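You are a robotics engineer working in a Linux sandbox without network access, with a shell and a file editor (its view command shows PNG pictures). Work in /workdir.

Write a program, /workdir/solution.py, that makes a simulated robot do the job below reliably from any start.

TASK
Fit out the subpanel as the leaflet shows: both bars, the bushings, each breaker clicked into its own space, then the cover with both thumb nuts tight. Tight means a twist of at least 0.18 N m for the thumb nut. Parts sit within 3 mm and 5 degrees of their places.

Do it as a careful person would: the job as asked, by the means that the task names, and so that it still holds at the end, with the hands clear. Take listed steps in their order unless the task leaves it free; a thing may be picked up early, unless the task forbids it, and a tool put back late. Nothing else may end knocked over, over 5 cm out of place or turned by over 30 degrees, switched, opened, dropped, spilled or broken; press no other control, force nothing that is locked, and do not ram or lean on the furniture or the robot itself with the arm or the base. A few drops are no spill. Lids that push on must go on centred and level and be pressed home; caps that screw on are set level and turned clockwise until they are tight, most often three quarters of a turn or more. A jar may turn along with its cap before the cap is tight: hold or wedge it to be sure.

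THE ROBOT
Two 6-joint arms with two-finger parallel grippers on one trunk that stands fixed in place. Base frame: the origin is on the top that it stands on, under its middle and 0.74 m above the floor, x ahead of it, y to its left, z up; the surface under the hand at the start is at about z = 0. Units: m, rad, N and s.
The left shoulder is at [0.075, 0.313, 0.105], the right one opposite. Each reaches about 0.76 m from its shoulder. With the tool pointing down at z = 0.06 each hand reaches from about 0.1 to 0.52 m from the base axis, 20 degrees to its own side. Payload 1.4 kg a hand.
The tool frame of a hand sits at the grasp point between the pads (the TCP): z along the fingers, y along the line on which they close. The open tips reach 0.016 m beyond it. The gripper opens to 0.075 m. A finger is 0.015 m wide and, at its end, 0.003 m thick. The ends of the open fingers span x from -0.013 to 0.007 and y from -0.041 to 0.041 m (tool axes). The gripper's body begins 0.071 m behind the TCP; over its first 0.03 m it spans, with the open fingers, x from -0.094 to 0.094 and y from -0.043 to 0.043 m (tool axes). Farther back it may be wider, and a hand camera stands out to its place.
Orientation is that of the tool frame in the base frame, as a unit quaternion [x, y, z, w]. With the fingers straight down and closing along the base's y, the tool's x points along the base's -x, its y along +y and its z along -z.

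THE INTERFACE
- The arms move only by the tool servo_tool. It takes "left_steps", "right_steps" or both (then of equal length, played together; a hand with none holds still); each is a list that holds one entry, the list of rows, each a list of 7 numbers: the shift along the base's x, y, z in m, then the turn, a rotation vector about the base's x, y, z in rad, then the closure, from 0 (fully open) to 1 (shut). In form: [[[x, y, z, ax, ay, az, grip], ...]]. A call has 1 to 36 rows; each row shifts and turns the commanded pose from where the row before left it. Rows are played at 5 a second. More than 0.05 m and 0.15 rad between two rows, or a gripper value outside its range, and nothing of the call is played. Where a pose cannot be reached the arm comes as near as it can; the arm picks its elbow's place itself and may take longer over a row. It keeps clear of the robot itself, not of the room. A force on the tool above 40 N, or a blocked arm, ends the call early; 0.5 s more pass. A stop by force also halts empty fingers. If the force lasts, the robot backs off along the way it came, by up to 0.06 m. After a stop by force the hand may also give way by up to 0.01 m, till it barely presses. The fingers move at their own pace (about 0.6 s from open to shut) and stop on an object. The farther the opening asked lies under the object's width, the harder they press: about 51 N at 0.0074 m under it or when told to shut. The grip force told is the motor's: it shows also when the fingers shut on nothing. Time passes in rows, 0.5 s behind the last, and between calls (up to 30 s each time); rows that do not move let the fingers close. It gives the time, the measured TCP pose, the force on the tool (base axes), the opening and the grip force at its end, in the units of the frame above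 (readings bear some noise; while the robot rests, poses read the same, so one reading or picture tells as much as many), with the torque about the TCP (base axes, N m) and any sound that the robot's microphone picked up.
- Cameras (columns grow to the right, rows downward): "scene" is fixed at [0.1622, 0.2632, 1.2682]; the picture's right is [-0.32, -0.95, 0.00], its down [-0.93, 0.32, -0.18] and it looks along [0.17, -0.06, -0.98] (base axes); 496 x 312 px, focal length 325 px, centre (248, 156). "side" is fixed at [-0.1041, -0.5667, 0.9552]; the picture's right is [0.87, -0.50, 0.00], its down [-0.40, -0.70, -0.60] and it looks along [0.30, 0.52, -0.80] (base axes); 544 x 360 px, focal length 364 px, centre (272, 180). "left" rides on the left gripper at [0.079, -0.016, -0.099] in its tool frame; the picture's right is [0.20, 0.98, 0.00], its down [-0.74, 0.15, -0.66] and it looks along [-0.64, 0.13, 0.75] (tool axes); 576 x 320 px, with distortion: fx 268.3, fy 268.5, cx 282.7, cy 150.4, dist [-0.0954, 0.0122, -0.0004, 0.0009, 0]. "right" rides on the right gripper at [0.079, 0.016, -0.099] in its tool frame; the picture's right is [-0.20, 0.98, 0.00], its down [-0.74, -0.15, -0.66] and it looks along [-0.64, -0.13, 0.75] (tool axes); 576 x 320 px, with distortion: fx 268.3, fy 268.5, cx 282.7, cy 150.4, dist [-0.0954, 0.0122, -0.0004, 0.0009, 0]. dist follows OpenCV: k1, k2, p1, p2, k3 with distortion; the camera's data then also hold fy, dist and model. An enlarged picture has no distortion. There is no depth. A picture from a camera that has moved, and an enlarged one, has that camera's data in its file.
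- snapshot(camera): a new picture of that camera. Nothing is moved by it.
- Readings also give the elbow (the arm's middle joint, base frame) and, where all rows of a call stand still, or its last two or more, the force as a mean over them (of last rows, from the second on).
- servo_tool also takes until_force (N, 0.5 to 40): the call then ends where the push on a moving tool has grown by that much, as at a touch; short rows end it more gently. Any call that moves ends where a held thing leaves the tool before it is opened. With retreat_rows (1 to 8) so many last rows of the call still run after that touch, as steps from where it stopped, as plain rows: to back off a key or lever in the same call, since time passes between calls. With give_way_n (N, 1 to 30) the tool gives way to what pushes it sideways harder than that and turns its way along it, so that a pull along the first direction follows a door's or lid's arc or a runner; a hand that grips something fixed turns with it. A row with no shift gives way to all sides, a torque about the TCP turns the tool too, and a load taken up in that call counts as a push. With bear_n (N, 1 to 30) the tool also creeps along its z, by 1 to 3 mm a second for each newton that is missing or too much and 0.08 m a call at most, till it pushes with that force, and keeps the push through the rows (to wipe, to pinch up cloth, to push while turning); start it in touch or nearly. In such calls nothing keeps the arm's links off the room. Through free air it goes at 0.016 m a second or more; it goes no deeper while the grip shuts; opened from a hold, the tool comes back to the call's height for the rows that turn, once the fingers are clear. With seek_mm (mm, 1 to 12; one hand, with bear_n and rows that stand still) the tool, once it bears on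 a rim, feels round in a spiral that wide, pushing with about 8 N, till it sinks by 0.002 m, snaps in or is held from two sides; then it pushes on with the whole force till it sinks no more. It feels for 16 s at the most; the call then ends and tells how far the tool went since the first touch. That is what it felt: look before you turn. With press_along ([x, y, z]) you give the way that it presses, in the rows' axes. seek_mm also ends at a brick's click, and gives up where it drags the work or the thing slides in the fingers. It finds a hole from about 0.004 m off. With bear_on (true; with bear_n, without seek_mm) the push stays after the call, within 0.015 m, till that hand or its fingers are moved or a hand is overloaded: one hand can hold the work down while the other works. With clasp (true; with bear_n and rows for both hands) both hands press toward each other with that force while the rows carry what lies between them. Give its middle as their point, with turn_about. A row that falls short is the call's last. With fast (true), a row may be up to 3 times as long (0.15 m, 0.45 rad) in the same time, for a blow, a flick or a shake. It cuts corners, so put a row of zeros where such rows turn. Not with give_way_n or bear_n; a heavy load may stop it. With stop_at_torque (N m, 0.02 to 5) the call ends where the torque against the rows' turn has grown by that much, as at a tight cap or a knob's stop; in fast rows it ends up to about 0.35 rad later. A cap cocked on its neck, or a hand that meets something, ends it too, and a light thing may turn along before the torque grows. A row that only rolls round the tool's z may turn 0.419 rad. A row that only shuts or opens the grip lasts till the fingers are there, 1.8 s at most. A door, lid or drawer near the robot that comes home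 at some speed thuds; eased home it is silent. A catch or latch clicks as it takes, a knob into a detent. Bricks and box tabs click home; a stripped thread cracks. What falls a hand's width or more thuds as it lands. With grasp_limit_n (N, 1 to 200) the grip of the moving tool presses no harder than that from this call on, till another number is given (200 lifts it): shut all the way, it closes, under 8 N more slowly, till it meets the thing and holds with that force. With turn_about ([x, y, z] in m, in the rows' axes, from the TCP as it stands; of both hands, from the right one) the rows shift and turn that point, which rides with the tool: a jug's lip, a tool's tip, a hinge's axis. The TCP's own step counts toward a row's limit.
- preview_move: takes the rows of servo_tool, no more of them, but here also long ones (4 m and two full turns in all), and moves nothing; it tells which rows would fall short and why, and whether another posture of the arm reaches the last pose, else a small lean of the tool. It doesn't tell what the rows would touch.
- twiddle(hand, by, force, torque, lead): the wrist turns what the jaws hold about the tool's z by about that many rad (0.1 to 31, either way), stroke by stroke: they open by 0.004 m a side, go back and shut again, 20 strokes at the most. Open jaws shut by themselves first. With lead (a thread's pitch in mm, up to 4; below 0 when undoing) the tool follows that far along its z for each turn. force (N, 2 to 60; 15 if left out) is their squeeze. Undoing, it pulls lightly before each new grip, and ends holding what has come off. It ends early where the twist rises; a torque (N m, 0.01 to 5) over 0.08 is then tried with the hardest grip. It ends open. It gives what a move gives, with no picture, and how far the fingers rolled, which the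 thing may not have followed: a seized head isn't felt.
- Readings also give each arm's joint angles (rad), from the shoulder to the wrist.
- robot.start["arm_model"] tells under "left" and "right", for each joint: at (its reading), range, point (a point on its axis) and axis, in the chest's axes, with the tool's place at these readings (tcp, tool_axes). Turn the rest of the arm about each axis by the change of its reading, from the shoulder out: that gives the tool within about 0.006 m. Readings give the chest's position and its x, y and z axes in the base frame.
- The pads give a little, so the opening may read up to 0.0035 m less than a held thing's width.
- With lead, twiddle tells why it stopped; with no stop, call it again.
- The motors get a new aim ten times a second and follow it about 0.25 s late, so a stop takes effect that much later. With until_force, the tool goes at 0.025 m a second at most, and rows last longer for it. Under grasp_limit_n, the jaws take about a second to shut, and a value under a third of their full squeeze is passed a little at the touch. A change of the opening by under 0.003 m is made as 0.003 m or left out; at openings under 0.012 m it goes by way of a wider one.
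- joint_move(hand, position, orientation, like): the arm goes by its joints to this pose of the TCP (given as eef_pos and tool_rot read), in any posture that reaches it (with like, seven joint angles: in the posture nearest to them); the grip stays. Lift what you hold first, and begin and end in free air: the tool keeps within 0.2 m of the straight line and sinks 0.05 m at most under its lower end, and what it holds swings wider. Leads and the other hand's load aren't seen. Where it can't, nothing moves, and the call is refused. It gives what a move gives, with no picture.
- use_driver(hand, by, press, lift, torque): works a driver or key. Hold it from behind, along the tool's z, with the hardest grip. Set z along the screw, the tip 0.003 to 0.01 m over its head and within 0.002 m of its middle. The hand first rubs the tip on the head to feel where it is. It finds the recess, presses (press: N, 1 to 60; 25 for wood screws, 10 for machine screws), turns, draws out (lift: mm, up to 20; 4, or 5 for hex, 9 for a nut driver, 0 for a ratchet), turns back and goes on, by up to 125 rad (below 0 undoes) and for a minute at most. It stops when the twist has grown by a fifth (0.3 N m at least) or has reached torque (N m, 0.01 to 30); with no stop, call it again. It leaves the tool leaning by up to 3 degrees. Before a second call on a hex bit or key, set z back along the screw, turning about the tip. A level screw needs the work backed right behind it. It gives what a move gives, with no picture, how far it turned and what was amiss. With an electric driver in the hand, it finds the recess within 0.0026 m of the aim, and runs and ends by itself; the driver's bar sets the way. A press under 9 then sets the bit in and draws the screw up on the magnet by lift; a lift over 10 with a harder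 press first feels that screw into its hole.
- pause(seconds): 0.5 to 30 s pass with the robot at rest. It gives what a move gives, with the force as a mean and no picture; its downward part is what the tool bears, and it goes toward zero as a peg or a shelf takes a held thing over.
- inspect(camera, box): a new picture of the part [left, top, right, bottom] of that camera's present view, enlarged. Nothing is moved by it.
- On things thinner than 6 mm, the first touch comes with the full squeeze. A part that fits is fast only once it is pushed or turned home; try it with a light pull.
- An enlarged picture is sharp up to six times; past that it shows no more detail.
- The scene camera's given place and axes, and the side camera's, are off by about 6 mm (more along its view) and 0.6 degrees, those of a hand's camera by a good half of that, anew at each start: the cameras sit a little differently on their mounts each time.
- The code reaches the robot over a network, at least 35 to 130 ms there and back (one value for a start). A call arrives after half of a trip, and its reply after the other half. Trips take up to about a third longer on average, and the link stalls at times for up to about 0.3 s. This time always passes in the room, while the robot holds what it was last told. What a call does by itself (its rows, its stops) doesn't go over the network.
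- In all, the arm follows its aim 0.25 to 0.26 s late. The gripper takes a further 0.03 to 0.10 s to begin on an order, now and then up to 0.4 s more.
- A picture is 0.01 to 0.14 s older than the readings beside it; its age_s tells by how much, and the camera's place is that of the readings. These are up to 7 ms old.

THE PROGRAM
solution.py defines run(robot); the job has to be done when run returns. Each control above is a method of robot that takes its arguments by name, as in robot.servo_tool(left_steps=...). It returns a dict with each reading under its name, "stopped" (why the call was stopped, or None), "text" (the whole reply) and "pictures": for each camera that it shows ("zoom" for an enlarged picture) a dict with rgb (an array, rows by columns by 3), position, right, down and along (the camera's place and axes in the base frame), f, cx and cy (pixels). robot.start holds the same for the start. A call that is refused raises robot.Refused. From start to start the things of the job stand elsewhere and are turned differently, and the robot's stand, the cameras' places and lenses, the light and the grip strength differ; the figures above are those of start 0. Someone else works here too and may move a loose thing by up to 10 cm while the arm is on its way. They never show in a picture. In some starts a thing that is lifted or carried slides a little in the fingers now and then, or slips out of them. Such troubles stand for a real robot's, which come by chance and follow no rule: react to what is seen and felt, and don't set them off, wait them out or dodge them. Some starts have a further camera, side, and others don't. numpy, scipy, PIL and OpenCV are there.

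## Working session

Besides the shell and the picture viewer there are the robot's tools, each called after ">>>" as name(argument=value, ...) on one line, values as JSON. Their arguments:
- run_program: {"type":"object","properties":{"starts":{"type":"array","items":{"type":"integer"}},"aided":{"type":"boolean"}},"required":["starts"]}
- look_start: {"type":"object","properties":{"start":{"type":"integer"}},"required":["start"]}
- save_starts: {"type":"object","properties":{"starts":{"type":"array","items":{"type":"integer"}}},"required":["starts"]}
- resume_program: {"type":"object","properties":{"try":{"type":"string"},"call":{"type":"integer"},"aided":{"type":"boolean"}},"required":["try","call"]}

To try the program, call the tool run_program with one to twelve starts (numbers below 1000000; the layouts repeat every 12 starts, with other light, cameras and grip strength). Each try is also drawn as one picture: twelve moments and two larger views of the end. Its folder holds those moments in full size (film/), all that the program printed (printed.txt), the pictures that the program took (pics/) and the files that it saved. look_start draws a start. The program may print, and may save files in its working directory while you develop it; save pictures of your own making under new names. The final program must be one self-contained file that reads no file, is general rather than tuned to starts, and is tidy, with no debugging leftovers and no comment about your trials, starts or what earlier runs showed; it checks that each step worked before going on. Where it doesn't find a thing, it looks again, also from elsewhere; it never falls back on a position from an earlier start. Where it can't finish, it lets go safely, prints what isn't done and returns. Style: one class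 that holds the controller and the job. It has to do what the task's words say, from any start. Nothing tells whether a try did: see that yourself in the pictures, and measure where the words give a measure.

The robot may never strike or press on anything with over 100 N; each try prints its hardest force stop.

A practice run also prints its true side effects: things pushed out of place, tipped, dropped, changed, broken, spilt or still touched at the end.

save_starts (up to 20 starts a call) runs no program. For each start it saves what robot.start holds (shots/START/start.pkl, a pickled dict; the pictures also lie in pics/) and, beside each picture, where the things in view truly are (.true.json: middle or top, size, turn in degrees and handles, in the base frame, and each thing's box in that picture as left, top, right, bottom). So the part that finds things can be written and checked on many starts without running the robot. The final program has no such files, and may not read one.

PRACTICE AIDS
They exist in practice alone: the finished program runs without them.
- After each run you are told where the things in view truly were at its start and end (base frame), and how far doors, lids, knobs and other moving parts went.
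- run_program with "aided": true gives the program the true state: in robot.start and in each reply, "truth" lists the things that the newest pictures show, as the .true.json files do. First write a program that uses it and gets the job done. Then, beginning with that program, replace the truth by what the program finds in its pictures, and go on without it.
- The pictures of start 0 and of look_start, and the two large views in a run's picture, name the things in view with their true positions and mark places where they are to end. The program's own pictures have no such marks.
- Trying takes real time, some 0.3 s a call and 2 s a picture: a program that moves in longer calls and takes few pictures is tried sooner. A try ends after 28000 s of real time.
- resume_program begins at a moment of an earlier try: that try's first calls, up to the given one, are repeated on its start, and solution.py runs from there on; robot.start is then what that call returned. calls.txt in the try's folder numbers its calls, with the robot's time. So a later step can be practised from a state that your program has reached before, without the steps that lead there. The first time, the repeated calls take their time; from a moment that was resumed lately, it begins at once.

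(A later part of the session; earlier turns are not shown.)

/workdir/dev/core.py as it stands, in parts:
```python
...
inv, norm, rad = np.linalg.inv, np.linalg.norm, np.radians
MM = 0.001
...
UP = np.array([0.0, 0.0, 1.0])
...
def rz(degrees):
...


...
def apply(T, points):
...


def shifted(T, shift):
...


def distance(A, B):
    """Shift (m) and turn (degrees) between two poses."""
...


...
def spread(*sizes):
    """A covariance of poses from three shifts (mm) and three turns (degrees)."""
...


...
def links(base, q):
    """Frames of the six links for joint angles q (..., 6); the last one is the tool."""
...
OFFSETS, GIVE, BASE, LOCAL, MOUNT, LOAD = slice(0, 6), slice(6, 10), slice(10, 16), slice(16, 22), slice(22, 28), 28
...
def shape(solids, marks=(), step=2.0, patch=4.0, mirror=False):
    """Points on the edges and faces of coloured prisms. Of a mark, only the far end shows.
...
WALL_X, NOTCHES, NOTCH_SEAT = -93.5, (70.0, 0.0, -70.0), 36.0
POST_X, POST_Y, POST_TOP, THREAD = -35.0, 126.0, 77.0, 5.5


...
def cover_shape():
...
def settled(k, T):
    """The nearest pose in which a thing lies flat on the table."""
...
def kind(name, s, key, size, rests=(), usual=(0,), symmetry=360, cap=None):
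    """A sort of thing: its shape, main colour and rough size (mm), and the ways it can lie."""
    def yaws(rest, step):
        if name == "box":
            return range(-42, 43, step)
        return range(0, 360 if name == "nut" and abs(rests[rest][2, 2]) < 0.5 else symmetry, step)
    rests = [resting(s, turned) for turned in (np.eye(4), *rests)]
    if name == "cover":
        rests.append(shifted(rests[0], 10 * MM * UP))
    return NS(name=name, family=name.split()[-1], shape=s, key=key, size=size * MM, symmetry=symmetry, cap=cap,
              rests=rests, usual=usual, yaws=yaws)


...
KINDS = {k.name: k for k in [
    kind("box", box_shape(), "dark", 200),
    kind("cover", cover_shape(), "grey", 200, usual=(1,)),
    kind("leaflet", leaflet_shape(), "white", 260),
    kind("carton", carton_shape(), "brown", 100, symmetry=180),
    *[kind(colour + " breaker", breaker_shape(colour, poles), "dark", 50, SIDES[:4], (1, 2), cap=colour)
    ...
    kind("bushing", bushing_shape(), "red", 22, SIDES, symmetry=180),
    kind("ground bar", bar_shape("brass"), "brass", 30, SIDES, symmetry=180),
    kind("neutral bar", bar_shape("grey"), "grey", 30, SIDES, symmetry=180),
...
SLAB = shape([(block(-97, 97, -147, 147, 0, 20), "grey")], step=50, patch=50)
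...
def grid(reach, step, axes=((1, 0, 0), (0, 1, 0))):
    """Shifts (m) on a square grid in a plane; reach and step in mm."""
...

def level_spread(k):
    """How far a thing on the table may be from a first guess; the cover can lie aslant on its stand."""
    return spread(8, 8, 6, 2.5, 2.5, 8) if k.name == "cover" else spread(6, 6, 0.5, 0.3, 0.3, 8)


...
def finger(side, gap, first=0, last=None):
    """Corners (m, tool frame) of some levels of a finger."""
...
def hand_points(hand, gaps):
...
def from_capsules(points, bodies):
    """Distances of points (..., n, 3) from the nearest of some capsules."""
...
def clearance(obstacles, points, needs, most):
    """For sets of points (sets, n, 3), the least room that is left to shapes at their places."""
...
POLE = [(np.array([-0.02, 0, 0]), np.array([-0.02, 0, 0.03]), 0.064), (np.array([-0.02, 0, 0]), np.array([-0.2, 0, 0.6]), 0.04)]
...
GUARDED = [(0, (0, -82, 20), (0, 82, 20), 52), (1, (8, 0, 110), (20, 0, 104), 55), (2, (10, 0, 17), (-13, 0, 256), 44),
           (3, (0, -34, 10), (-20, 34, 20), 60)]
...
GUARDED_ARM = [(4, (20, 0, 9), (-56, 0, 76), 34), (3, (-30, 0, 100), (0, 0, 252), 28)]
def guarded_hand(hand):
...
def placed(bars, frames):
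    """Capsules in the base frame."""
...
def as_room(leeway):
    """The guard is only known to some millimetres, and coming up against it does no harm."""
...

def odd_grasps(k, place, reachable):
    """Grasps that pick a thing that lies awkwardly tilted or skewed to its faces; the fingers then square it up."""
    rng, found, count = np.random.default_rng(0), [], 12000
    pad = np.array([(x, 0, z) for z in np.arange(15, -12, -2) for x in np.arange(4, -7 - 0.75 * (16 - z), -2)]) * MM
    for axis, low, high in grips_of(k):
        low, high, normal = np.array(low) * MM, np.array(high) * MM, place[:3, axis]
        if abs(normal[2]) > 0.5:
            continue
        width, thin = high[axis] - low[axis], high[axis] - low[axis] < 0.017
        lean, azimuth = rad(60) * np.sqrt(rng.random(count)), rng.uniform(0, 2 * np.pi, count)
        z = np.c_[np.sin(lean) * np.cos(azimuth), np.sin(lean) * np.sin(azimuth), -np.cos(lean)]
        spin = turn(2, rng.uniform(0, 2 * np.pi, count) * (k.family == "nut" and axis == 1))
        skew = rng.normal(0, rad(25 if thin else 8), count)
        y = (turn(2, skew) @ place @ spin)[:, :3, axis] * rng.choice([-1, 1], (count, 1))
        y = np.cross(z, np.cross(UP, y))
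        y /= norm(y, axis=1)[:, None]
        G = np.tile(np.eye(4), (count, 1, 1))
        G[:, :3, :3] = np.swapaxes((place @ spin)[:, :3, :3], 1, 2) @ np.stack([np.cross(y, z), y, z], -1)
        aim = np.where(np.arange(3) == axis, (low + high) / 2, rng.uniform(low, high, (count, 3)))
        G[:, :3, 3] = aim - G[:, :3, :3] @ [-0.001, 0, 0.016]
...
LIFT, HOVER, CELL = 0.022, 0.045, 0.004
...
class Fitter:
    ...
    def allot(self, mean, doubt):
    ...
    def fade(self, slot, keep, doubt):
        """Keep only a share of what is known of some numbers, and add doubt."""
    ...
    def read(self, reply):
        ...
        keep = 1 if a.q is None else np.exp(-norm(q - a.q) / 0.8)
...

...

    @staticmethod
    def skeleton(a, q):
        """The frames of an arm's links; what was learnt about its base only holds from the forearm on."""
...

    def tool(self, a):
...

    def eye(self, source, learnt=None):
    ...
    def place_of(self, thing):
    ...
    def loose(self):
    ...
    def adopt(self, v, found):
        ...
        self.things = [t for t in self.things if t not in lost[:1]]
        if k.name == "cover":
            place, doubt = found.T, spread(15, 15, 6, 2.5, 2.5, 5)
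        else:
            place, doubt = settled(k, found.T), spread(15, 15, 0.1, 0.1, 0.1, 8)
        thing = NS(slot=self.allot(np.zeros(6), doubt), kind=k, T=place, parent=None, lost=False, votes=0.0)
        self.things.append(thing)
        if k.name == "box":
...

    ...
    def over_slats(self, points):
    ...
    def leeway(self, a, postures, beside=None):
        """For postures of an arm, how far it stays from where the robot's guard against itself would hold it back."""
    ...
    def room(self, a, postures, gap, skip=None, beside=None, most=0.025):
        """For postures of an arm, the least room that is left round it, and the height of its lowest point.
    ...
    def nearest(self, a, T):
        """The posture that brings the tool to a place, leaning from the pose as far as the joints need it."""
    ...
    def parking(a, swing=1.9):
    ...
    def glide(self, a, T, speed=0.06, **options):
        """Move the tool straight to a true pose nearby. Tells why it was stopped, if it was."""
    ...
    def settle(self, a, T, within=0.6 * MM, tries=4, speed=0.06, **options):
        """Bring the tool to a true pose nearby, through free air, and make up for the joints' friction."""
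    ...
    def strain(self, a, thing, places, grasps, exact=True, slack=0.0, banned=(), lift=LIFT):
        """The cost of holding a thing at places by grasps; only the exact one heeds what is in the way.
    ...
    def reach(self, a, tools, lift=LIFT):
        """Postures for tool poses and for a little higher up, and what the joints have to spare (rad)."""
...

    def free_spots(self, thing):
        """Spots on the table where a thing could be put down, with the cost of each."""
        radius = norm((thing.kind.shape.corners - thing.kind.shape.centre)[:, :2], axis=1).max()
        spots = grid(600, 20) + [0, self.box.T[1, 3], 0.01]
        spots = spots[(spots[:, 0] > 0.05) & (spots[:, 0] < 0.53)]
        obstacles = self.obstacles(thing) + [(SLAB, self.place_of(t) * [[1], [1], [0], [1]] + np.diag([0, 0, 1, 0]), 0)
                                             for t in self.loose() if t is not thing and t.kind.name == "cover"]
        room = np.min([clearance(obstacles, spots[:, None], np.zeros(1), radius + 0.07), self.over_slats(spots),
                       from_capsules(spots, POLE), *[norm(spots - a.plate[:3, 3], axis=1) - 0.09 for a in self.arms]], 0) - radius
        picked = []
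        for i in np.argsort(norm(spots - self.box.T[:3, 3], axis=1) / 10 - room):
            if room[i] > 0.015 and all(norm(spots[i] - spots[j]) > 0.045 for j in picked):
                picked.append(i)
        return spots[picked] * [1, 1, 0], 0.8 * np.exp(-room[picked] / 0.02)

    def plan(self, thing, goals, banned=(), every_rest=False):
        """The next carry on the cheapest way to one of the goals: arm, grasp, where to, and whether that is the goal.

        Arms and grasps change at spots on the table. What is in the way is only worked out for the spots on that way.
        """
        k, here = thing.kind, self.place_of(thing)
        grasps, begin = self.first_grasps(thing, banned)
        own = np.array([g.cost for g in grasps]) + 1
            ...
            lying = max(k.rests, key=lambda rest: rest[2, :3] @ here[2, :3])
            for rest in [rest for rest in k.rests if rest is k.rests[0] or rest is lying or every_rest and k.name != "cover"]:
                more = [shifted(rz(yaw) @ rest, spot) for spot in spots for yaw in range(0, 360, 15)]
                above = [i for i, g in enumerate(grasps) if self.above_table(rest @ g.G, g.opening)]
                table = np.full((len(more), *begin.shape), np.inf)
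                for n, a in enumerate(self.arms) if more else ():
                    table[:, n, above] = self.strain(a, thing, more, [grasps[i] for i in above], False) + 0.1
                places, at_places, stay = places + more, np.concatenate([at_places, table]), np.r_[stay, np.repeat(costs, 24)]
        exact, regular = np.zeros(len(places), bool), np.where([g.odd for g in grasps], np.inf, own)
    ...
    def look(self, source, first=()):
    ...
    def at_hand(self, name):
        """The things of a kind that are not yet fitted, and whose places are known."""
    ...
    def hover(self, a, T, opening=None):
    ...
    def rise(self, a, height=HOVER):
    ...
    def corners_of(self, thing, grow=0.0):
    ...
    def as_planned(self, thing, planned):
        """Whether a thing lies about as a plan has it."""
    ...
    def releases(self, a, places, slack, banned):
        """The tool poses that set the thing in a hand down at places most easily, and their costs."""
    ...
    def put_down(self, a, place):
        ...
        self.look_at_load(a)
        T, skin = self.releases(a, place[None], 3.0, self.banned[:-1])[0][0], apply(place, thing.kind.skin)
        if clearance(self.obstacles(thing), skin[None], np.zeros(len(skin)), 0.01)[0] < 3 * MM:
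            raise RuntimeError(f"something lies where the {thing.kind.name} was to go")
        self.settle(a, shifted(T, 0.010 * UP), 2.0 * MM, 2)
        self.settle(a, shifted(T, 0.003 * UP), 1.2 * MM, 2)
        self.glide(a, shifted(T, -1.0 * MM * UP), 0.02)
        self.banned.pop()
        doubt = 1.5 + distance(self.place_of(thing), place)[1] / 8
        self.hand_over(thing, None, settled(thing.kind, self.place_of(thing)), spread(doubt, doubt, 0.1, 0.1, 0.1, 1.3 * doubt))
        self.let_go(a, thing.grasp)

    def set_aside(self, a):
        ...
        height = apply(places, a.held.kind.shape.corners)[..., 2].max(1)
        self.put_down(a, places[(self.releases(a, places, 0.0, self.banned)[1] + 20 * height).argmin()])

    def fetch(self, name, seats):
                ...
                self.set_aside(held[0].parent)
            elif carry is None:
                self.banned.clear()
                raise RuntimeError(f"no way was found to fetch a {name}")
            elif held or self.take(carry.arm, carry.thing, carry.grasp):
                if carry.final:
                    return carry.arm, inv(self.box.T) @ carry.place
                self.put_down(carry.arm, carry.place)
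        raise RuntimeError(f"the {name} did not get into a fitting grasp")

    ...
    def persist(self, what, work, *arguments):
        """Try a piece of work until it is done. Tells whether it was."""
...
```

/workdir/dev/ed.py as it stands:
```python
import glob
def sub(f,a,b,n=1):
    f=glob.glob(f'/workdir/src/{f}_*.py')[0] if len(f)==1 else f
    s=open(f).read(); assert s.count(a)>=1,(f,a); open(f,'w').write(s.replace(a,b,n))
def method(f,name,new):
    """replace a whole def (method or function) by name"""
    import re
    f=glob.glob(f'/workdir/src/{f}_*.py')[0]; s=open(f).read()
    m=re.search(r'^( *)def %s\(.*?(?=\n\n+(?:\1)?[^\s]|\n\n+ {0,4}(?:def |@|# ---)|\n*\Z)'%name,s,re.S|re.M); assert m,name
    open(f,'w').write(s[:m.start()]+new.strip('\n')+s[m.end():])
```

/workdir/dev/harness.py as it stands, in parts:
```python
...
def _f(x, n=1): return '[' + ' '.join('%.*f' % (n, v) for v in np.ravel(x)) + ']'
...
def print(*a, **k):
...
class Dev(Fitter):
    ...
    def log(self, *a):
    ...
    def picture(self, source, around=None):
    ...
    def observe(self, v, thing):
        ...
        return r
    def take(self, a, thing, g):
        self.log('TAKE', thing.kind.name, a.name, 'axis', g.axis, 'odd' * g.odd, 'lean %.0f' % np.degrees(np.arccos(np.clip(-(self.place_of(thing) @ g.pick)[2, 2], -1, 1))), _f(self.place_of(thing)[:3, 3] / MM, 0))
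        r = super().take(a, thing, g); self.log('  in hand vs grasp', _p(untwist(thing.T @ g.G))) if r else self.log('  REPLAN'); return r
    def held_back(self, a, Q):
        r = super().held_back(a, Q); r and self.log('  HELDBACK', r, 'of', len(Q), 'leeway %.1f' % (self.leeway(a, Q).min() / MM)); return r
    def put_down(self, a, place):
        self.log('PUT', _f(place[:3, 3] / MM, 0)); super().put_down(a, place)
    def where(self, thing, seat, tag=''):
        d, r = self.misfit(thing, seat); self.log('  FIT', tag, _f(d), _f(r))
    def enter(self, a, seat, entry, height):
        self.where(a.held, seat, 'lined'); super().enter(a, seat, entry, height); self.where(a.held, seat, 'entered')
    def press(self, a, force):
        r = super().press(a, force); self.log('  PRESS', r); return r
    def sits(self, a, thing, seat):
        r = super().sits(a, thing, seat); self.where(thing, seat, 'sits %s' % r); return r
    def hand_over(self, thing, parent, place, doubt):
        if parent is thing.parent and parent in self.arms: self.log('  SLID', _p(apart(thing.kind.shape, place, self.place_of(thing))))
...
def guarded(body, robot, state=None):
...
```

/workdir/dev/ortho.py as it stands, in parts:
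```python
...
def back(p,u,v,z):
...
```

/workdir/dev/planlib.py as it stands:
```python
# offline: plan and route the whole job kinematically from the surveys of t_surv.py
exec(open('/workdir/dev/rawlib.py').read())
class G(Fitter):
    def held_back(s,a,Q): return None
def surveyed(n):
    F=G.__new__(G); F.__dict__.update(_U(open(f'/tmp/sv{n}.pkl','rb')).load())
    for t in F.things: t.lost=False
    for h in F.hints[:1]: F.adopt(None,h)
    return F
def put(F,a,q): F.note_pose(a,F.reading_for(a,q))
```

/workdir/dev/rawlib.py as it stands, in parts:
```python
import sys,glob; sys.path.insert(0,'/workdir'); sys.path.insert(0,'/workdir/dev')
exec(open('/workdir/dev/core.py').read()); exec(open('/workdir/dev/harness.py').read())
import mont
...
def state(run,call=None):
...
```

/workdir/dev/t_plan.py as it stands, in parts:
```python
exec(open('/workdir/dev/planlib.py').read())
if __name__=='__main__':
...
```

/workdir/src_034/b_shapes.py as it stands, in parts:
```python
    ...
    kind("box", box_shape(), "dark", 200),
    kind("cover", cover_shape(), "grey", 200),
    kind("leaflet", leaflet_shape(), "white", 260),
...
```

```bash
cd /workdir/dev; cat > /tmp/n3.py <<'EOF'
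exec(open('/workdir/dev/planlib.py').read())
c=state('33_142','all'); F=state('33_142',c[1]); k=KINDS['nut']
for a in F.arms: put(F,a,F.parking(a))
a=F.arms[1]; print(_f(a.base[:3,3]/MM), _f(np.degrees(F.x[a.slot][OFFSETS])))
for th in F.at_hand('nut'): print(_f(th.T[:3,3]/MM))
th=min(F.at_hand('nut'),key=lambda t:t.T[0,3]); F.things=[t for t in F.things if t is th or t is F.box]
rng=np.random.default_rng(0); n=200000
lean,az,sp=rad(55)*np.sqrt(rng.random(n)),rng.uniform(0,6.283,n),rng.uniform(0,6.283,n)
z=np.c_[np.sin(lean)*np.cos(az),np.sin(lean)*np.sin(az),-np.cos(lean)]; y=np.c_[np.cos(sp),np.sin(sp),np.zeros(n)]; y=np.cross(z,np.cross(UP,y)); y/=norm(y,axis=1)[:,None]
T=np.tile(np.eye(4),(n,1,1)); T[:,:3,:3]=np.stack([np.cross(y,z),y,z],-1); T[:,:3,3]=th.T[:3,3]+[0,0,0.005]-T[:,:3,:3]@[-0.001,0,0.016]
q,ql,m=F.reach(a,T); ok=np.flatnonzero((m>-0.04)&(np.abs(y[:,2])<0.35)); print(len(ok)); ok=ok[:6000]
l=F.leeway(a,q[ok]); l2=F.leeway(a,ql[ok]); sc=np.minimum(np.minimum(l,l2)/0.01,m[ok]/0.05+0.5)
for i in np.argsort(-sc)[:8]: j=ok[i]; print('z',_f(z[j],2),'x',_f(T[j,:3,0],2),'ytilt %.0f'%np.degrees(np.arcsin(y[j,2])),'m %.2f'%m[j],_f(q[j],2),'leeway %.1f %.1f'%(l[i]/MM,l2[i]/MM),'room %.1f'%(F.room(a,q[j][None],0.035,th)[0][0]/MM))
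EOF
python3 /tmp/n3.py
```

```text
[78.9 -302.1 -2.8] [-0.3 -0.3 0.3 3.3 -0.7 3.2]
[432.8 -486.6 -0.0]
[125.1 -373.3 0.0]
55485
z [-0.43 0.25 -0.87] x [-0.87 0.14 0.47] ytilt 9 m 0.27 [-0.64 0.09 2.40 1.17 0.07 -0.42] leeway 12.6 11.9 room -24.6
z [-0.39 0.25 -0.88] x [-0.89 0.15 0.43] ytilt 10 m 0.28 [-0.66 0.06 2.41 1.16 0.05 -0.44] leeway 13.1 11.7 room -21.9
z [-0.47 0.27 -0.84] x [-0.85 0.11 0.51] ytilt 10 m 0.26 [-0.63 0.16 2.37 1.19 0.07 -0.42] leeway 13.0 11.4 room -29.0
z [-0.63 0.29 -0.72] x [-0.73 0.07 0.68] ytilt 10 m 0.20 [-0.58 0.38 2.28 1.25 0.11 -0.34] leeway 13.4 11.1 room -72.1
z [-0.59 0.21 -0.78] x [-0.77 0.13 0.62] ytilt 5 m 0.24 [-0.55 0.27 2.34 1.21 0.13 -0.29] leeway 11.1 11.8 room -31.3
z [-0.50 0.23 -0.84] x [-0.84 0.10 0.53] ytilt 8 m 0.26 [-0.59 0.16 2.38 1.19 0.09 -0.39] leeway 12.7 11.0 room -25.4
z [-0.61 0.28 -0.74] x [-0.75 0.11 0.66] ytilt 8 m 0.21 [-0.59 0.34 2.30 1.24 0.11 -0.32] leeway 14.2 10.6 room -58.2
z [-0.63 0.37 -0.69] x [-0.73 0.02 0.68] ytilt 15 m 0.17 [-0.62 0.43 2.25 1.28 0.07 -0.42] leeway 12.5 10.5 room -91.3
```

```bash
cd /workdir/dev; python3 - <<'EOF'
s=open('/tmp/n3.py').read()
s=s.replace("sc=np.minimum(np.minimum(l,l2)/0.01,m[ok]/0.05+0.5)","r=np.concatenate([F.room(a,q[ok[i:i+500]],0.035,th)[0] for i in range(0,len(ok),500)]); sc=np.minimum(np.minimum(as_room(l2),r)/0.003,m[ok]/0.05+0.5)")
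s+="\nj=ok[np.argmax(sc)]; print(why(F,a,q[j][None],0.035,th))\n"
open('/tmp/n3.py','w').write(s)
EOF
python3 /tmp/n3.py
```

```text
[78.9 -302.1 -2.8] [-0.3 -0.3 0.3 3.3 -0.7 3.2]
[432.8 -486.6 -0.0]
[125.1 -373.3 0.0]
55485
z [-0.34 -0.13 -0.93] x [-0.92 -0.14 0.36] ytilt -4 m 0.33 [-0.27 -0.21 2.58 1.10 0.22 -0.40] leeway 1.2 -3.3 room -2.1
z [-0.31 -0.07 -0.95] x [-0.94 -0.13 0.31] ytilt -1 m 0.34 [-0.35 -0.25 2.58 1.10 0.18 -0.47] leeway 2.0 -3.9 room -2.3
z [-0.32 -0.03 -0.95] x [-0.91 -0.25 0.32] ytilt 3 m 0.32 [-0.35 -0.23 2.57 1.11 0.15 -0.59] leeway -1.4 -6.9 room -2.4
z [-0.26 -0.00 -0.97] x [-0.96 -0.06 0.26] ytilt 1 m 0.34 [-0.46 -0.28 2.57 1.10 0.13 -0.50] leeway 2.5 -1.8 room -2.5
z [-0.12 0.16 -0.98] x [-0.98 -0.17 0.09] ytilt 10 m 0.31 [-0.69 -0.35 2.57 1.13 -0.04 -0.86] leeway -7.8 -6.8 room -2.5
z [-0.23 0.08 -0.97] x [-0.94 -0.29 0.19] ytilt 8 m 0.31 [-0.51 -0.31 2.57 1.13 0.05 -0.79] leeway -7.7 -8.6 room -2.6
z [-0.32 -0.13 -0.94] x [-0.93 -0.14 0.34] ytilt -5 m 0.34 [-0.27 -0.24 2.59 1.09 0.22 -0.40] leeway -0.1 -4.8 room -2.6
z [0.10 0.15 -0.98] x [-0.98 0.20 -0.07] ytilt 9 m 0.34 [-0.97 -0.50 2.61 1.11 -0.15 -0.78] leeway -8.1 -7.5 room -2.7
    box0 nearest tool point [-20 -26 0] at 0.0 in thing [-94 -93 15]
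{'leeway': '[1.2]', 'table': '[2.0]', 'box0': '[-2.1]'}
```

```bash
cd /workdir/dev; python3 - <<'EOF'
s=open('/tmp/n3.py').read()
s=s.replace("n=200000","n=400000").replace("T[:,:3,3]=th.T[:3,3]+[0,0,0.005]-T[:,:3,:3]@[-0.001,0,0.016]","T[:,:3,3]=th.T[:3,3]+np.outer(0.003+0.016*np.abs(y[:,2]),UP)-T[:,:3,:3]@[-0.001,0,0.016]+T[:,:3,0]*rng.uniform(-.004,.004,(n,1))")
s=s.replace("(np.abs(y[:,2])<0.35)); print(len(ok)); ok=ok[:6000]","(np.abs(y[:,2])<0.55)); print(len(ok)); ok=np.concatenate([o[F.leeway(a,q[o])>-0.006] for o in np.array_split(ok,40)]); print(len(ok)); ok=ok[:12000]").replace("0.035","0.032")
open('/tmp/n3.py','w').write(s)
EOF
python3 /tmp/n3.py
```

```text
[78.9 -302.1 -2.8] [-0.3 -0.3 0.3 3.3 -0.7 3.2]
[432.8 -486.6 -0.0]
[125.1 -373.3 0.0]
178458
17530
z [-0.19 0.53 -0.82] x [0.98 0.01 -0.22] ytilt -32 m 0.07 [-1.35 -0.08 2.44 1.38 0.08 1.87] leeway -4.3 6.1 room -0.1
z [0.51 0.23 -0.83] x [-0.68 0.69 -0.23] ytilt 30 m 0.25 [-1.67 -0.31 2.57 1.19 -0.50 -1.02] leeway -3.8 -2.4 room -0.3
z [-0.15 0.54 -0.83] x [0.98 0.00 -0.18] ytilt -32 m 0.08 [-1.39 -0.08 2.45 1.37 0.06 1.83] leeway -4.8 6.2 room -0.3
z [-0.20 0.49 -0.85] x [0.98 0.05 -0.21] ytilt -29 m 0.09 [-1.32 -0.12 2.46 1.36 0.09 1.86] leeway -4.0 5.4 room -0.3
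z [0.51 0.33 -0.80] x [-0.77 0.58 -0.25] ytilt 33 m 0.21 [-1.63 -0.20 2.52 1.23 -0.50 -1.16] leeway -2.8 5.4 room -0.4
z [0.50 0.24 -0.83] x [-0.68 0.71 -0.20] ytilt 31 m 0.25 [-1.65 -0.29 2.56 1.19 -0.49 -0.98] leeway -4.6 -3.7 room -0.6
z [-0.19 0.50 -0.84] x [0.98 0.05 -0.19] ytilt -30 m 0.09 [-1.34 -0.11 2.45 1.36 0.08 1.83] leeway -5.5 5.5 room -0.6
z [-0.19 0.54 -0.82] x [0.98 0.04 -0.20] ytilt -32 m 0.07 [-1.34 -0.06 2.44 1.37 0.08 1.85] leeway -3.3 7.4 room -0.6
    box0 nearest tool point [10 16 -62] at 7.8 in thing [-102 -128 66]
    foot2 nearest tool point [-16 23 4] at 10.0 in thing [46 -99 14]
{'leeway': '[-4.3]', 'table': '[0.7]', 'box0': '[0.1]', 'foot2': '[8.6]'}
```

```bash
cd /workdir; cat > /tmp/e3.py <<'EOF'
import sys; sys.path.insert(0,'/workdir/dev')
from ed import *
# cover: one rest, may lie on its stand
sub('b','        rests.append(shifted(rests[0], 10 * MM * UP))','        rests = [shifted(rests[0], STAND * UP)]')
sub('b','kind("cover", cover_shape(), "grey", 200, usual=(1,)),','kind("cover", cover_shape(), "grey", 200),')
sub('b','POST_X, POST_Y, POST_TOP, THREAD = -35.0, 126.0, 77.0, 5.5','POST_X, POST_Y, POST_TOP, THREAD = -35.0, 126.0, 77.0, 5.5\nSTAND = 10 * MM')
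sub('g',' or every_rest and k.name != "cover"]',' or every_rest]')
method('g','free_spots','''
    def free_spots(self, thing):
        """Spots on the table where a thing could be put down, with the cost of each. The cover may go on its stand."""
        cover, spots = thing.kind.name == "cover", grid(600, 20) + [0, self.box.T[1, 3], 0.01]
        radius = 0.09 if cover else norm((thing.kind.shape.corners - thing.kind.shape.centre)[:, :2], axis=1).max()
        spots = spots[(spots[:, 0] > 0.05) & (spots[:, 0] < 0.53)]
        obstacles = self.obstacles(thing) + [(SLAB, self.place_of(t) * [[1], [1], [0], [1]] + np.diag([0, 0, 1, 0]), 0)
                                             for t in self.loose() if t is not thing and t.kind.name == "cover"]
        room = np.min([clearance(obstacles, spots[:, None], np.zeros(1), radius + 0.07), self.over_slats(spots) + cover,
                       from_capsules(spots, POLE), *[norm(spots - a.plate[:3, 3], axis=1) - 0.09 for a in self.arms]], 0) - radius
        picked = []
        for i in np.argsort(norm(spots - self.box.T[:3, 3], axis=1) / 10 - room):
            if room[i] > 0.015 and all(norm(spots[i] - spots[j]) > 0.045 for j in picked):
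                picked.append(i)
        return spots[picked] * [1, 1, 0], 0.8 * np.exp(-room[picked] / 0.02)

    def room_round(self, thing, places, most=0.015):
        """How far a thing at each of some places would stay from all else."""
        skin = apply(np.array(places), thing.kind.skin)
        under = np.array([clearance([(t.kind.shape, inv(place) @ t.T, 0) for t in [NS(kind=thing.kind, T=np.eye(4))]], skin, np.zeros(1), most)])
        return skin
''')
method('g','room_round','''
    def room_round(self, thing, places):
        """How far, up to some millimetres, a thing would stay from all else at each of some places."""
        s, skin = thing.kind.shape, apply(np.array(places), thing.kind.skin)
        others = np.vstack([apply(self.place_of(t), t.kind.skin) for t in self.things if t is not thing and not t.lost])
        return np.min([clearance(self.obstacles(thing), skin, np.zeros(skin.shape[1]), 0.015), from_capsules(skin, POLE).min(1),
                       clearance([(s, np.eye(4), 0)], apply(inv(np.array(places)), others), np.zeros(len(others)), 0.015)], 0)
''')
sub('g','''                more = [shifted(rz(yaw) @ rest, spot) for spot in spots for yaw in range(0, 360, 15)]
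''','''                more = [shifted(rz(yaw) @ rest, spot) for spot in spots for yaw in range(0, 360, 15)]
                blocked = np.where(self.room_round(thing, more) < 0.012, np.inf, 0) if more and k.name == "cover" else 0
''')
sub('g','np.r_[stay, np.repeat(costs, 24)]','np.r_[stay, np.repeat(costs, 24) + blocked]')
sub('h','''        T, skin = self.releases(a, place[None], 3.0, self.banned[:-1])[0][0], apply(place, thing.kind.skin)
        if clearance(self.obstacles(thing), skin[None], np.zeros(len(skin)), 0.01)[0] < 3 * MM:
''','''        T, stand = self.releases(a, place[None], 2.0, self.banned[:-1])[0][0], STAND * (thing.kind.name == "cover")
        if self.room_round(thing, [place])[0] < 3 * MM:
''')
sub('h','''        self.settle(a, shifted(T, 0.010 * UP), 2.0 * MM, 2)
        self.settle(a, shifted(T, 0.003 * UP), 1.2 * MM, 2)
        self.glide(a, shifted(T, -1.0 * MM * UP), 0.02)
        self.banned.pop()
        doubt = 1.5 + distance(self.place_of(thing), place)[1] / 8
        self.hand_over(thing, None, settled(thing.kind, self.place_of(thing)), spread(doubt, doubt, 0.1, 0.1, 0.1, 1.3 * doubt))
''','''        self.settle(a, shifted(T, (stand + 0.010) * UP), 2.0 * MM, 2)
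        self.settle(a, shifted(T, (stand + 0.003) * UP), 1.2 * MM, 2)
        self.glide(a, shifted(T, -1.0 * MM * UP), 0.02, until_force=10)
        self.banned.pop()
        doubt = 1.5 + distance(self.place_of(thing), place)[1] / 8
        self.hand_over(thing, None, settled(thing.kind, self.place_of(thing)), lying_spread(thing.kind, doubt, 1.3 * doubt))
''')
sub('h','''self.put_down(a, places[(self.releases(a, places, 0.0, self.banned)[1] + 20 * height).argmin()])''',
'''blocked = 100 * (self.room_round(a.held, places) < 0.01)
        self.put_down(a, places[(self.releases(a, places, 0.0, self.banned)[1] + 20 * height + blocked).argmin()])''')
method('d','level_spread','''
def lying_spread(k, shift, swing):
    """The doubt (mm, degrees) about a thing that lies on the table; the cover can lie aslant on its stand."""
    return spread(shift, shift, 6, 2.5, 2.5, swing) if k.name == "cover" else spread(shift, shift, 0.2, 0.15, 0.15, swing)
''')
sub('d','level_spread(k)','lying_spread(k, 7, 8)')
sub('f','''        if k.name == "cover":
            place, doubt = found.T, spread(15, 15, 6, 2.5, 2.5, 5)
        else:
            place, doubt = settled(k, found.T), spread(15, 15, 0.1, 0.1, 0.1, 8)
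        thing = NS(slot=self.allot(np.zeros(6), doubt), kind=k, T=place, parent=None, lost=False, votes=0.0)
''','''        thing = NS(slot=self.allot(np.zeros(6), lying_spread(k, 15, 7)), kind=k, parent=None, lost=False, votes=0.0,
                   T=found.T if k.name == "cover" else settled(k, found.T))
''')
# drag
sub('e','''def odd_grasps(''','''def leaning(rng, count, most):
    """Directions that point downward and lean by up to so many degrees."""
    lean, azimuth = rad(most) * np.sqrt(rng.random(count)), rng.uniform(0, 2 * np.pi, count)
    return np.c_[np.sin(lean) * np.cos(azimuth), np.sin(lean) * np.sin(azimuth), -np.cos(lean)]


def touches(k, place):
    """Ways to set the tips of the shut fingers on the top of a thing, in the form of grasps."""
    rng, s, count = np.random.default_rng(0), k.shape, 4000
    top = apply(place, s.spot[s.facing @ place[2, :3] > 0.9])
    top = top[top[:, 2] > top[:, 2].max() - MM]
    spots = top.mean(0) + (top[rng.integers(len(top), size=count)] - top.mean(0)) * rng.uniform(0, 0.7, (count, 1))
    z = leaning(rng, count, 50)
    y = np.cross(z, rng.normal(size=(count, 3)))
    y /= norm(y, axis=1)[:, None]
    tools = np.tile(np.eye(4), (count, 1, 1))
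    tools[:, :3, :3] = np.stack([np.cross(y, z), y, z], -1)
    tips = apply(tools, np.vstack([finger(side, 0, 0, 1) for side in (-1, 1)]))
    weights = np.exp(-(tips[..., 2:] - tips[..., 2:].min(1, keepdims=True)) / MM)
    tools[:, :3, 3] = spots - (weights * tips).sum(1) / weights.sum(1)
    costs = 2 * (1 + z[:, 2]) + norm(spots - top.mean(0), axis=1) / 0.02
    return [NS(G=inv(place) @ T, opening=0.0, cost=cost) for T, cost in zip(tools, costs)
            if apply(T, hand_points("left", 0.0)[0])[:, 2].min() > top[0, 2] - 1.5 * MM]


def odd_grasps(''')
sub('e','''        lean, azimuth = rad(60) * np.sqrt(rng.random(count)), rng.uniform(0, 2 * np.pi, count)
        z = np.c_[np.sin(lean) * np.cos(azimuth), np.sin(lean) * np.sin(azimuth), -np.cos(lean)]
''','''        z = leaning(rng, count, 60)
''')
sub('g','''    @staticmethod
    def above_table''','''    def plan_drag(self, thing):
        """The cheapest way to drag a thing to where it is easier to pick up: arm, touch and shift."""
        k, options = thing.kind, []
        shifts = np.array([length * rz(angle)[:3, 0] for length in (0.03, 0.06, 0.1) for angle in range(0, 360, 15)])
        ways = np.array([[shifted(thing.T, share * shift) for share in np.linspace(0, 1, 7)] for shift in shifts])
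        room = np.minimum(self.room_round(thing, ways.reshape(-1, 4, 4)), 4 * MM).reshape(len(shifts), -1)
        ways = ways[(room > room[:, :1] - 1.5 * MM).all(1)]
        if not len(ways):
            return None
        picks = np.min([(self.strain(a, thing, ways[:, -1], k.grasps) + [g.cost for g in k.grasps]).min(1) for a in self.arms], 0)
        awkward = np.min([np.abs(norm(ways[:, -1, :3, 3] - a.plate[:3, 3], axis=1) - 0.32) for a in self.arms], 0)
        ends = np.minimum(picks, 4) + 10 * awkward + 3 * norm(ways[:, -1, :3, 3] - thing.T[:3, 3], axis=1)
        ways, ends, every = ways[np.argsort(ends)[:12]], np.sort(ends)[:12], touches(k, thing.T)
        for a in self.arms:
            costs = self.strain(a, thing, [thing.T], every, banned=self.banned)[0] + [g.cost for g in every]
            for i in np.argsort(costs)[:min(40, np.isfinite(costs).sum())]:
                along = self.strain(a, thing, ways[:, 2::2].reshape(-1, 4, 4), [every[i]]).reshape(len(ways), -1).max(1) + ends
                options.append(NS(thing=thing, arm=a, touch=every[i], cost=costs[i] + along.min(),
                                  shift=(ways[along.argmin(), -1] - thing.T)[:3, 3]))
        return min((option for option in options if np.isfinite(option.cost)), key=lambda option: option.cost, default=None)

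    @staticmethod
    def above_table''')
sub('h','''    def take(self, a, thing, g):
        """Pick a thing up by a grasp, unless a close look shows that it lies otherwise. Tells whether it is held as planned."""
        k, planned = thing.kind, thing.T
        self.banned.append((a, thing.T @ g.pick))
        self.hover(a, thing.T @ g.pick, g.opening)
        self.fade(thing.slot, 1, spread(1, 1, 0, 0, 0, 1.5))
        self.look(a, [thing])
        if self.as_planned(thing, planned) and k.name != "cover":
            self.observe(self.picture(a, self.corners_of(thing, 0.004)), thing)
        if not self.as_planned(thing, planned):
            self.banned.pop()
            return False
        T = thing.T @ g.pick
        if not np.isfinite(self.strain(a, thing, [thing.T], [NS(G=g.pick, opening=g.opening)], slack=1.0)).all():
            return False
''','''    def approach(self, a, thing, G, opening):
        """Hover over a tool pose on a thing and look. Tells whether it lies as was thought, with room for the hand.

        The pose counts as failed until the caller takes that back.
        """
        planned = thing.T
        self.banned.append((a, thing.T @ G))
        self.hover(a, thing.T @ G, opening)
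        self.fade(thing.slot, 1, spread(1, 1, 0, 0, 0, 1.5))
        self.look(a, [thing])
        if self.as_planned(thing, planned) and thing.kind.name != "cover":
            self.observe(self.picture(a, self.corners_of(thing, 0.004)), thing)
        if not self.as_planned(thing, planned):
            self.banned.pop()
            return False
        return np.isfinite(self.strain(a, thing, [thing.T], [NS(G=G, opening=opening)], slack=1.0)).all()

    def drag(self, a, thing, touch, shift):
        """Draw a thing over the table with the tips of the shut fingers on its top."""
        if self.approach(a, thing, touch.G, 0.0):
            T = thing.T @ touch.G
            self.settle(a, shifted(T, LIFT * UP), 2.5 * MM, 2, until_force=22)
            self.settle(a, shifted(T, 0.005 * UP), 1.2 * MM, 3)
            self.glide(a, shifted(T, -0.004 * UP), 0.015, until_force=7)
            start = self.tool(a)
            self.glide(a, shifted(start, shift), 0.03, bear_n=5, press_along=[0, 0, -1])
            moved = shifted(thing.T, (self.tool(a) - start)[:3, 3] * [1, 1, 0])
            self.hand_over(thing, None, moved, lying_spread(thing.kind, 6, 10))
            self.rise(a)
            self.look(a, [thing])

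    def take(self, a, thing, g):
        """Pick a thing up by a grasp, unless a close look shows that it lies otherwise. Tells whether it is held as planned."""
        if not self.approach(a, thing, g.pick, g.opening):
            return False
        k, T = thing.kind, thing.T @ g.pick
''')
sub('h','''            elif carry is None:
                self.banned.clear()
                raise RuntimeError(f"no way was found to fetch a {name}")
''','''            elif carry is None:
                move = next(filter(None, map(self.plan_drag, self.at_hand(name))), None)
                if move is None:
                    self.banned.clear()
                    raise RuntimeError(f"no way was found to fetch a {name}")
                self.drag(move.arm, move.thing, move.touch, move.shift)
''')
sub('/workdir/dev/harness.py','''    def held_back(''','''    def drag(self, a, thing, touch, shift):
        self.log('DRAG', thing.kind.name, a.name, _f(thing.T[:3, 3] / MM, 0), _f(shift / MM, 0), 'z', _f((thing.T @ touch.G)[:3, 2], 2)); super().drag(a, thing, touch, shift); self.log('  DRAGGED', _f(thing.T[:3, 3] / MM, 0), thing.lost)
    def held_back(''')
EOF
python3 /tmp/e3.py; cd dev; python3 mk.py harness full; cat > /tmp/n4.py <<'EOF'
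exec(open('/workdir/dev/planlib.py').read())
c=state('33_142','all'); print(c); F=state('33_142',c[1]); F.banned=[]
for a in F.arms: put(F,a,F.parking(a))
for th in [min(F.at_hand('nut'),key=lambda t:t.T[0,3])]+F.at_hand('white breaker')[:1]+F.at_hand('bushing')[:1]+F.at_hand('ground bar'):
    t=time.time(); m=F.plan_drag(th); T=th.T@m.touch.G
    print(th.kind.name,_f(th.T[:3,3]/MM,0),m.arm.name,_f(m.shift/MM,0),'cost %.1f'%m.cost,'z',_f(T[:3,2],2),'x',_f(T[:3,0],2),'t %.1f'%(time.time()-t),F.leeway(m.arm,F.nearest(m.arm,T)[None]))
EOF
python3 /tmp/n4.py; python3 t_plan.py 5; cat x7.py; cat mk.py
```

```text
[105, 145, 204, 218, 254, 266, 302, 314, 350, 362, 398, 410, 446, 458, 494, 506, 542, 554, 590, 602, 638, 650, 686, 698, 734, 746, 758, 770]
nut [125 -373 0] right [-0 -100 0] cost 3.4 z [0.56 0.37 -0.74] x [-0.73 0.65 -0.23] t 2.0 [0.0071]
white breaker [404 -609 12] right [0 100 0] cost 1.5 z [0.21 -0.08 -0.98] x [0.11 0.99 -0.06] t 1.3 [0.2299]
bushing [510 16 -0] left [-87 50 0] cost 1.7 z [0.28 -0.14 -0.95] x [-0.52 -0.85 -0.03] t 2.5 [0.2326]
ground bar [574 -37 -0] right [-97 -26 0] cost 2.5 z [0.46 -0.05 -0.89] x [0.20 -0.97 0.16] t 2.3 [0.2375]
5 plan 13 all 18 grba:l1*2.0(40>40)r1(10>10) yebr:r2*1.4(45>45)r0(42>48)r0(6>6) yebr:r2*1.4(25>25)r0(30>60)r0(6>6) whbr:r2*2.0(48>48)r0(42>48)r0(6>6)
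def body(F):
    for name,seats in steps()[13:]:
        if not F.persist(name,F.fit_out,name,seats): return
        if not F.persist('screw',F.screw,mm(z=-THREAD)@seats[0]): return
        F.log([(t['centre'],t['yaw'],t['tilt']) for t in F.robot.truth if 'nut' in t['name']])
    F.persist('withdraw',F.withdraw)
def run(robot): guarded(body,robot,'/workdir/runs/021_start13/state_86.pkl')
import sys,glob
def core(): return ''.join(open(f).read() for f in sorted(glob.glob('/workdir/src/[a-z]_*.py')))
if __name__=='__main__':
    src=core(); open('/workdir/dev/core.py','w').write(src)
    if len(sys.argv)>1:
        open('/workdir/solution.py','w').write(src+('' if sys.argv[1]=='final' else '\n\nimport sys; sys.path.insert(0,"/workdir/dev")\n'+''.join(open(f'/workdir/dev/{a}.py').read() for a in sys.argv[1:])))
```

```bash
cd /workdir/dev; cat > x7.py <<'EOF'
def body(F):
    def one(th):
        F.banned=[]; m=F.plan_drag(th); F.drag(m.arm,m.thing,m.touch,m.shift)
    for get in (lambda:min(F.at_hand('nut'),key=lambda t:t.T[0,3]),lambda:F.at_hand('white breaker')[0],lambda:F.at_hand('bushing')[0],lambda:F.at_hand('ground bar')[0]):
        F.persist('drag',lambda:one(get()))
def run(robot): guarded(body,robot,'/workdir/runs/033_start142/state_105.pkl')
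EOF
python3 mk.py harness x7
```

```text
(no output)
```

>>> resume_program(try="033_start142", call=105, aided=true)

```text
start 142: the program ran to its end; ended at 307 s after 50 calls; force stops 0; side effects: none; picture: runs/034_start142/film.png
truly, at the start (base frame, m): neutral bar middle [0.352, 0.245, 0.008], turned 142.0 degrees; ground bar middle [0.574, -0.039, 0.008], turned -7.0 degrees; cable bushing middle [0.511, 0.014, 0.013], turned 105.0 degrees; cable bushing middle [0.42, -0.367, 0.013], turned -109.0 degrees; cable bushing middle [0.449, -0.287, 0.013], turned 121.0 degrees; subpanel cover middle [0.235, 0.011, 0.02], turned -167.0 degrees; orange double breaker middle [0.212, -0.808, 0.025], turned -131.0 degrees; yellow breaker middle [0.292, -0.503, 0.012], turned 175.0 degrees; white breaker middle [0.396, -0.644, 0.012], turned 84.0 degrees; blue breaker middle [0.296, -0.595, 0.012], turned 98.0 degrees; yellow breaker middle [0.355, -0.799, 0.012], turned -64.0 degrees; yellow breaker middle [0.117, -0.697, 0.012], turned 175.0 degrees; white breaker middle [0.099, -0.557, 0.012], turned -104.0 degrees; thumb nut middle [0.123, -0.373, 0.008], turned 149.0 degrees; thumb nut middle [0.43, -0.487, 0.008], turned 102.0 degrees
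truly, at the end (base frame, m): neutral bar middle [0.352, 0.245, 0.008], turned 142.0 degrees; ground bar middle [0.486, -0.063, 0.008], turned -5.0 degrees; cable bushing middle [0.436, 0.055, 0.013], turned 107.0 degrees; cable bushing middle [0.42, -0.367, 0.013], turned -109.0 degrees; cable bushing middle [0.449, -0.287, 0.013], turned 121.0 degrees; subpanel cover middle [0.235, 0.011, 0.02], turned -167.0 degrees; orange double breaker middle [0.212, -0.808, 0.025], turned -131.0 degrees; yellow breaker middle [0.292, -0.503, 0.012], turned 175.0 degrees; white breaker middle [0.406, -0.551, 0.012], turned 83.0 degrees; blue breaker middle [0.296, -0.595, 0.012], turned 98.0 degrees; yellow breaker middle [0.355, -0.799, 0.012], turned -64.0 degrees; yellow breaker middle [0.117, -0.697, 0.012], turned 175.0 degrees; white breaker middle [0.099, -0.557, 0.012], turned -104.0 degrees; thumb nut middle [0.123, -0.373, 0.008], turned 149.0 degrees; thumb nut middle [0.43, -0.487, 0.008], turned 102.0 degrees; leaflet middle [0.625, -0.305, 0.133], turned -85.0 degrees
```

```bash
cd /workdir; grep -v "obs\|PIC" runs/034_start142/log.txt | cut -c1-210 | head -50
```

```text
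 105   211 STEP drag
 105   211 DRAG nut right [125 -373 0] [-0 -100 0] z [0.56 0.37 -0.74]
 106   218   mv l 18 [-32.4 554.7 258.6] miss [2.5 -1.8 1.3][-0.5 -1.0 0.5] F [1 0 -2] gap 75.0    
 107   219   mv r 1 [-13.7 -560.1 253.3] miss [-0.5 0.2 0.0][0.0 -0.0 -0.1] F [-1 0 0] gap 0.0    
 108   219   HELDBACK 1 of 28 leeway 7.2
 108   219 !! TROUBLE drag RuntimeError('the right arm finds no clear way')
 108   219 RECOVER
 109   220   mv r 1 [-13.7 -560.1 253.3] miss [0.0 0.0 0.0][0.0 -0.0 -0.0] F [0 -1 0] gap 20.0    
 109   220 DRAG nut right [125 -373 0] [-0 -100 0] z [0.56 0.37 -0.74]
 110   223   mv r 1 [-13.6 -560.2 253.3] miss [0.1 -0.1 0.0][0.0 -0.0 -0.0] F [-0 0 -0] gap 0.0    
 111   223   HELDBACK 1 of 28 leeway 7.2
 111   223 !! TROUBLE drag RuntimeError('the right arm finds no clear way')
 111   223 RECOVER
 112   224   mv r 1 [-13.5 -560.2 253.3] miss [0.1 0.0 0.0][-0.0 0.0 0.1] F [0 0 1] gap 20.0    
 112   224 DRAG nut right [125 -373 0] [-0 -100 0] z [0.56 0.37 -0.74]
 113   227   mv r 1 [-13.4 -560.2 253.3] miss [0.1 0.0 0.0][0.0 -0.0 0.0] F [0 0 1] gap 0.0    
 114   227   HELDBACK 1 of 28 leeway 7.2
 114   227 !! TROUBLE drag RuntimeError('the right arm finds no clear way')
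 114   227 RECOVER
 115   228   mv r 1 [-13.4 -560.2 253.3] miss [0.0 0.0 0.0][0.0 -0.0 0.0] F [-0 -0 -0] gap 20.0    
 115   228 DRAG nut right [125 -373 0] [-0 -100 0] z [0.56 0.37 -0.74]
 116   231   mv r 1 [-13.3 -560.2 253.3] miss [0.1 0.0 0.0][0.0 -0.0 0.0] F [0 -0 -0] gap 0.0    
 117   231   HELDBACK 1 of 28 leeway 7.2
 117   231 !! TROUBLE drag RuntimeError('the right arm finds no clear way')
 117   231 == MARK FAILED drag real 22 cpu 10 pics 0 rss 229
 117   231 STEP drag
 117   231 DRAG white breaker right [404 -609 12] [0 100 0] z [0.21 -0.08 -0.98]
 118   237   mv r 16 [389.3 -636.7 87.5] miss [1.0 -1.5 2.2][-0.5 0.0 0.2] F [-2 3 -2] gap 0.0    
 121   239   mv r 3 [395.2 -635.4 61.3] miss [-2.6 1.0 -1.2][0.4 0.1 -0.1] F [-2 2 0] gap 0.0  {'until_force': 22}  
 122   240   mv r 1 [397.9 -636.9 61.9] miss [0.1 -0.5 -0.5][0.1 -0.1 -0.1] F [-1 0 0] gap 0.0  {'until_force': 22}  
 123   241   mv r 2 [397.9 -636.6 45.9] miss [0.1 -0.1 0.5][0.1 -0.1 -0.1] F [0 0 1] gap 0.0    
 124   242   mv r 4 [397.7 -636.4 41.3] miss [-0.1 0.1 4.8][0.1 -0.1 0.0] F [-2 1 1] gap 0.0  {'until_force': 7} stopped in row 4 (right hand): the force on the tool changed by as much as was asked; the  
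 125   246   mv r 17 [407.7 -543.5 40.1] miss [10.2 -7.2 -0.4][-1.4 -2.0 -0.2] F [0 -4 8] gap 0.0  {'bear_n': 5, 'press_along': [0, 0, -1]}  
 126   248   mv r 3 [388.2 -535.7 78.4] miss [-8.1 6.7 -7.5][1.7 2.1 0.3] F [2 -1 0] gap 0.0    
 126   248   TEXT [-0.765 0.370 1.562 0.936 -0.068 0.847] [-0.764 0.368 0.000 1.564 0.935 1.503 0.848] ["right joints allow a turn about the tool's z of: [1.222, -2.967]"]
 127   248   mv r 1 [394.8 -541.2 85.4] miss [-1.3 1.2 0.3][-0.0 0.3 -0.1] F [0 1 -1] gap 0.0    
 128   248   DRAGGED [413 -516 12] False
 128   248 == MARK done drag real 41 cpu 12 pics 3 rss 229
 128   248 STEP drag
 128   248 DRAG bushing left [511 16 -0] [-87 50 0] z [0.28 -0.14 -0.95]
 129   255   mv r 16 [-11.2 -565.5 254.1] miss [2.1 -2.7 1.7][-0.5 -0.3 0.0] F [-1 -1 -0] gap 0.0    
 130   257   mv l 1 [-32.0 555.4 259.6] miss [0.3 0.1 0.1][-0.0 0.0 -0.2] F [-1 -0 -0] gap 0.0    
 131   263   mv l 29 [493.4 23.1 87.6] miss [-1.6 -1.8 0.9][-0.1 -0.1 -0.1] F [-4 1 -1] gap 0.0    
 134   265   mv l 3 [506.2 18.0 63.3] miss [-0.9 0.1 -0.3][-0.0 0.1 0.4] F [-1 -0 0] gap 0.0  {'until_force': 22}  
 135   266   mv l 2 [507.9 18.4 46.9] miss [0.9 0.5 0.3][0.1 -0.0 0.1] F [0 0 0] gap 0.0    
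 136   268   mv l 4 [509.6 15.7 41.7] miss [2.6 -2.1 4.1][-0.7 -0.4 -0.1] F [1 -1 2] gap 0.0  {'until_force': 7} stopped in row 4 (left hand): the force on the tool changed by as much as was asked; the c 
 137   272   mv l 17 [437.4 55.9 39.9] miss [14.5 -9.9 -1.7][-2.2 -3.4 0.3] F [4 -3 5] gap 0.0  {'bear_n': 5, 'press_along': [0, 0, -1]}  
 138   274   mv l 4 [406.3 74.6 73.1] miss [-15.2 8.6 -11.8][2.5 4.0 -0.5] F [0 -0 -1] gap 0.0    
 138   274   TEXT [-0.450 0.293 1.741 0.801 0.049 -1.477] [0.452 0.293 0.000 1.740 0.803 1.524 1.478] ["left joints allow a turn about the tool's z of: [3.665, -0.524]"]
 139   275   mv l 2 [419.5 67.9 83.9] miss [-1.9 2.0 -1.0][0.6 0.4 -0.1] F [-1 0 -2] gap 0.0    
```

```bash
cd /workdir/dev; ls -t | head -30 | tr '\n' ' '; echo; grep -l preview *.py; cat > /tmp/n5.py <<'EOF'
exec(open('/workdir/dev/planlib.py').read())
F=state('33_142',105); F.banned=[]; a=F.arms[1]
th=min(F.at_hand('nut'),key=lambda t:t.T[0,3]); m=F.plan_drag(th); q=F.nearest(a,th.T@m.touch.G); print(_f(q,2))
fr=[a.plate]+links(a.plate,(q-F.x[a.slot][OFFSETS])[None])
for i,b in enumerate(guarded_hand('right')+GUARDED_ARM):
    p,r,rad_=placed([b],fr)[0]; P=np.stack([p+t*(r-p) for t in np.linspace(0,1,8)],1)
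    print(b,[_f((from_capsules(P,placed([g],fr))-rad_).min()/MM,0) for g in GUARDED],_f(P[0,[0,-1]]/MM,0))
EOF
python3 /tmp/n5.py
```

```text
core.py x7.py harness.py t_plan.py planlib.py rawlib.py why.py full.py t_surv.py x10.py t_keep3.py t_keep2.py x9.py t_keep.py x8.py sm.sh t_vote.py t_cal2.py t_foot.py t_cal3.py cal_027_start12.pkl cal_027_start43.pkl t_cal.py t_held.py x6.py lag.py x5.py x4.py x3.py x2.py 
core.py
x9.py
[-1.68 -0.08 2.46 1.27 -0.54 -1.18]
(7, (1, -37.5, 14), (2, -59.5, -62), -3) ['[7]', '[100]', '[116]', '[304]'] [92 -421 -10 42 -462 37]
(7, (-6, -37.5, 2), (-87, -56.5, -61), 0) ['[7]', '[98]', '[117]', '[300]'] [90 -429 2 111 -512 63]
(7, (-80, -46, -65), (-6, -46, -65), 10) ['[19]', '[83]', '[95]', '[278]'] [108 -501 70 51 -458 49]
(7, (1, 37.5, 14), (2, 59.5, -62), -3) ['[10]', '[8]', '[15]', '[214]'] [119 -366 33 85 -374 104]
(7, (-6, 37.5, 2), (-87, 56.5, -61), 0) ['[11]', '[45]', '[63]', '[213]'] [118 -374 44 152 -428 126]
(7, (-80, 46, -65), (-6, 46, -65), 10) ['[23]', '[9]', '[16]', '[205]'] [141 -433 122 85 -389 101]
(7, (83, 18, -112), (-44, 0, -112), 8) ['[40]', '[29]', '[36]', '[208]'] [-19 -374 97 71 -461 122]
(7, (-44, 0, -90), (-44, 0, -177), 21) ['[41]', '[60]', '[64]', '[175]'] [83 -454 105 36 -483 172]
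(4, (20, 0, 9), (-56, 0, 76), 34) ['[103]', '[117]', '[100]', '[124]'] [41 -490 231 37 -528 138]
(3, (-30, 0, 100), (0, 0, 252), 28) ['[168]', '[142]', '[36]', '[-2]'] [50 -401 339 39 -511 231]
```

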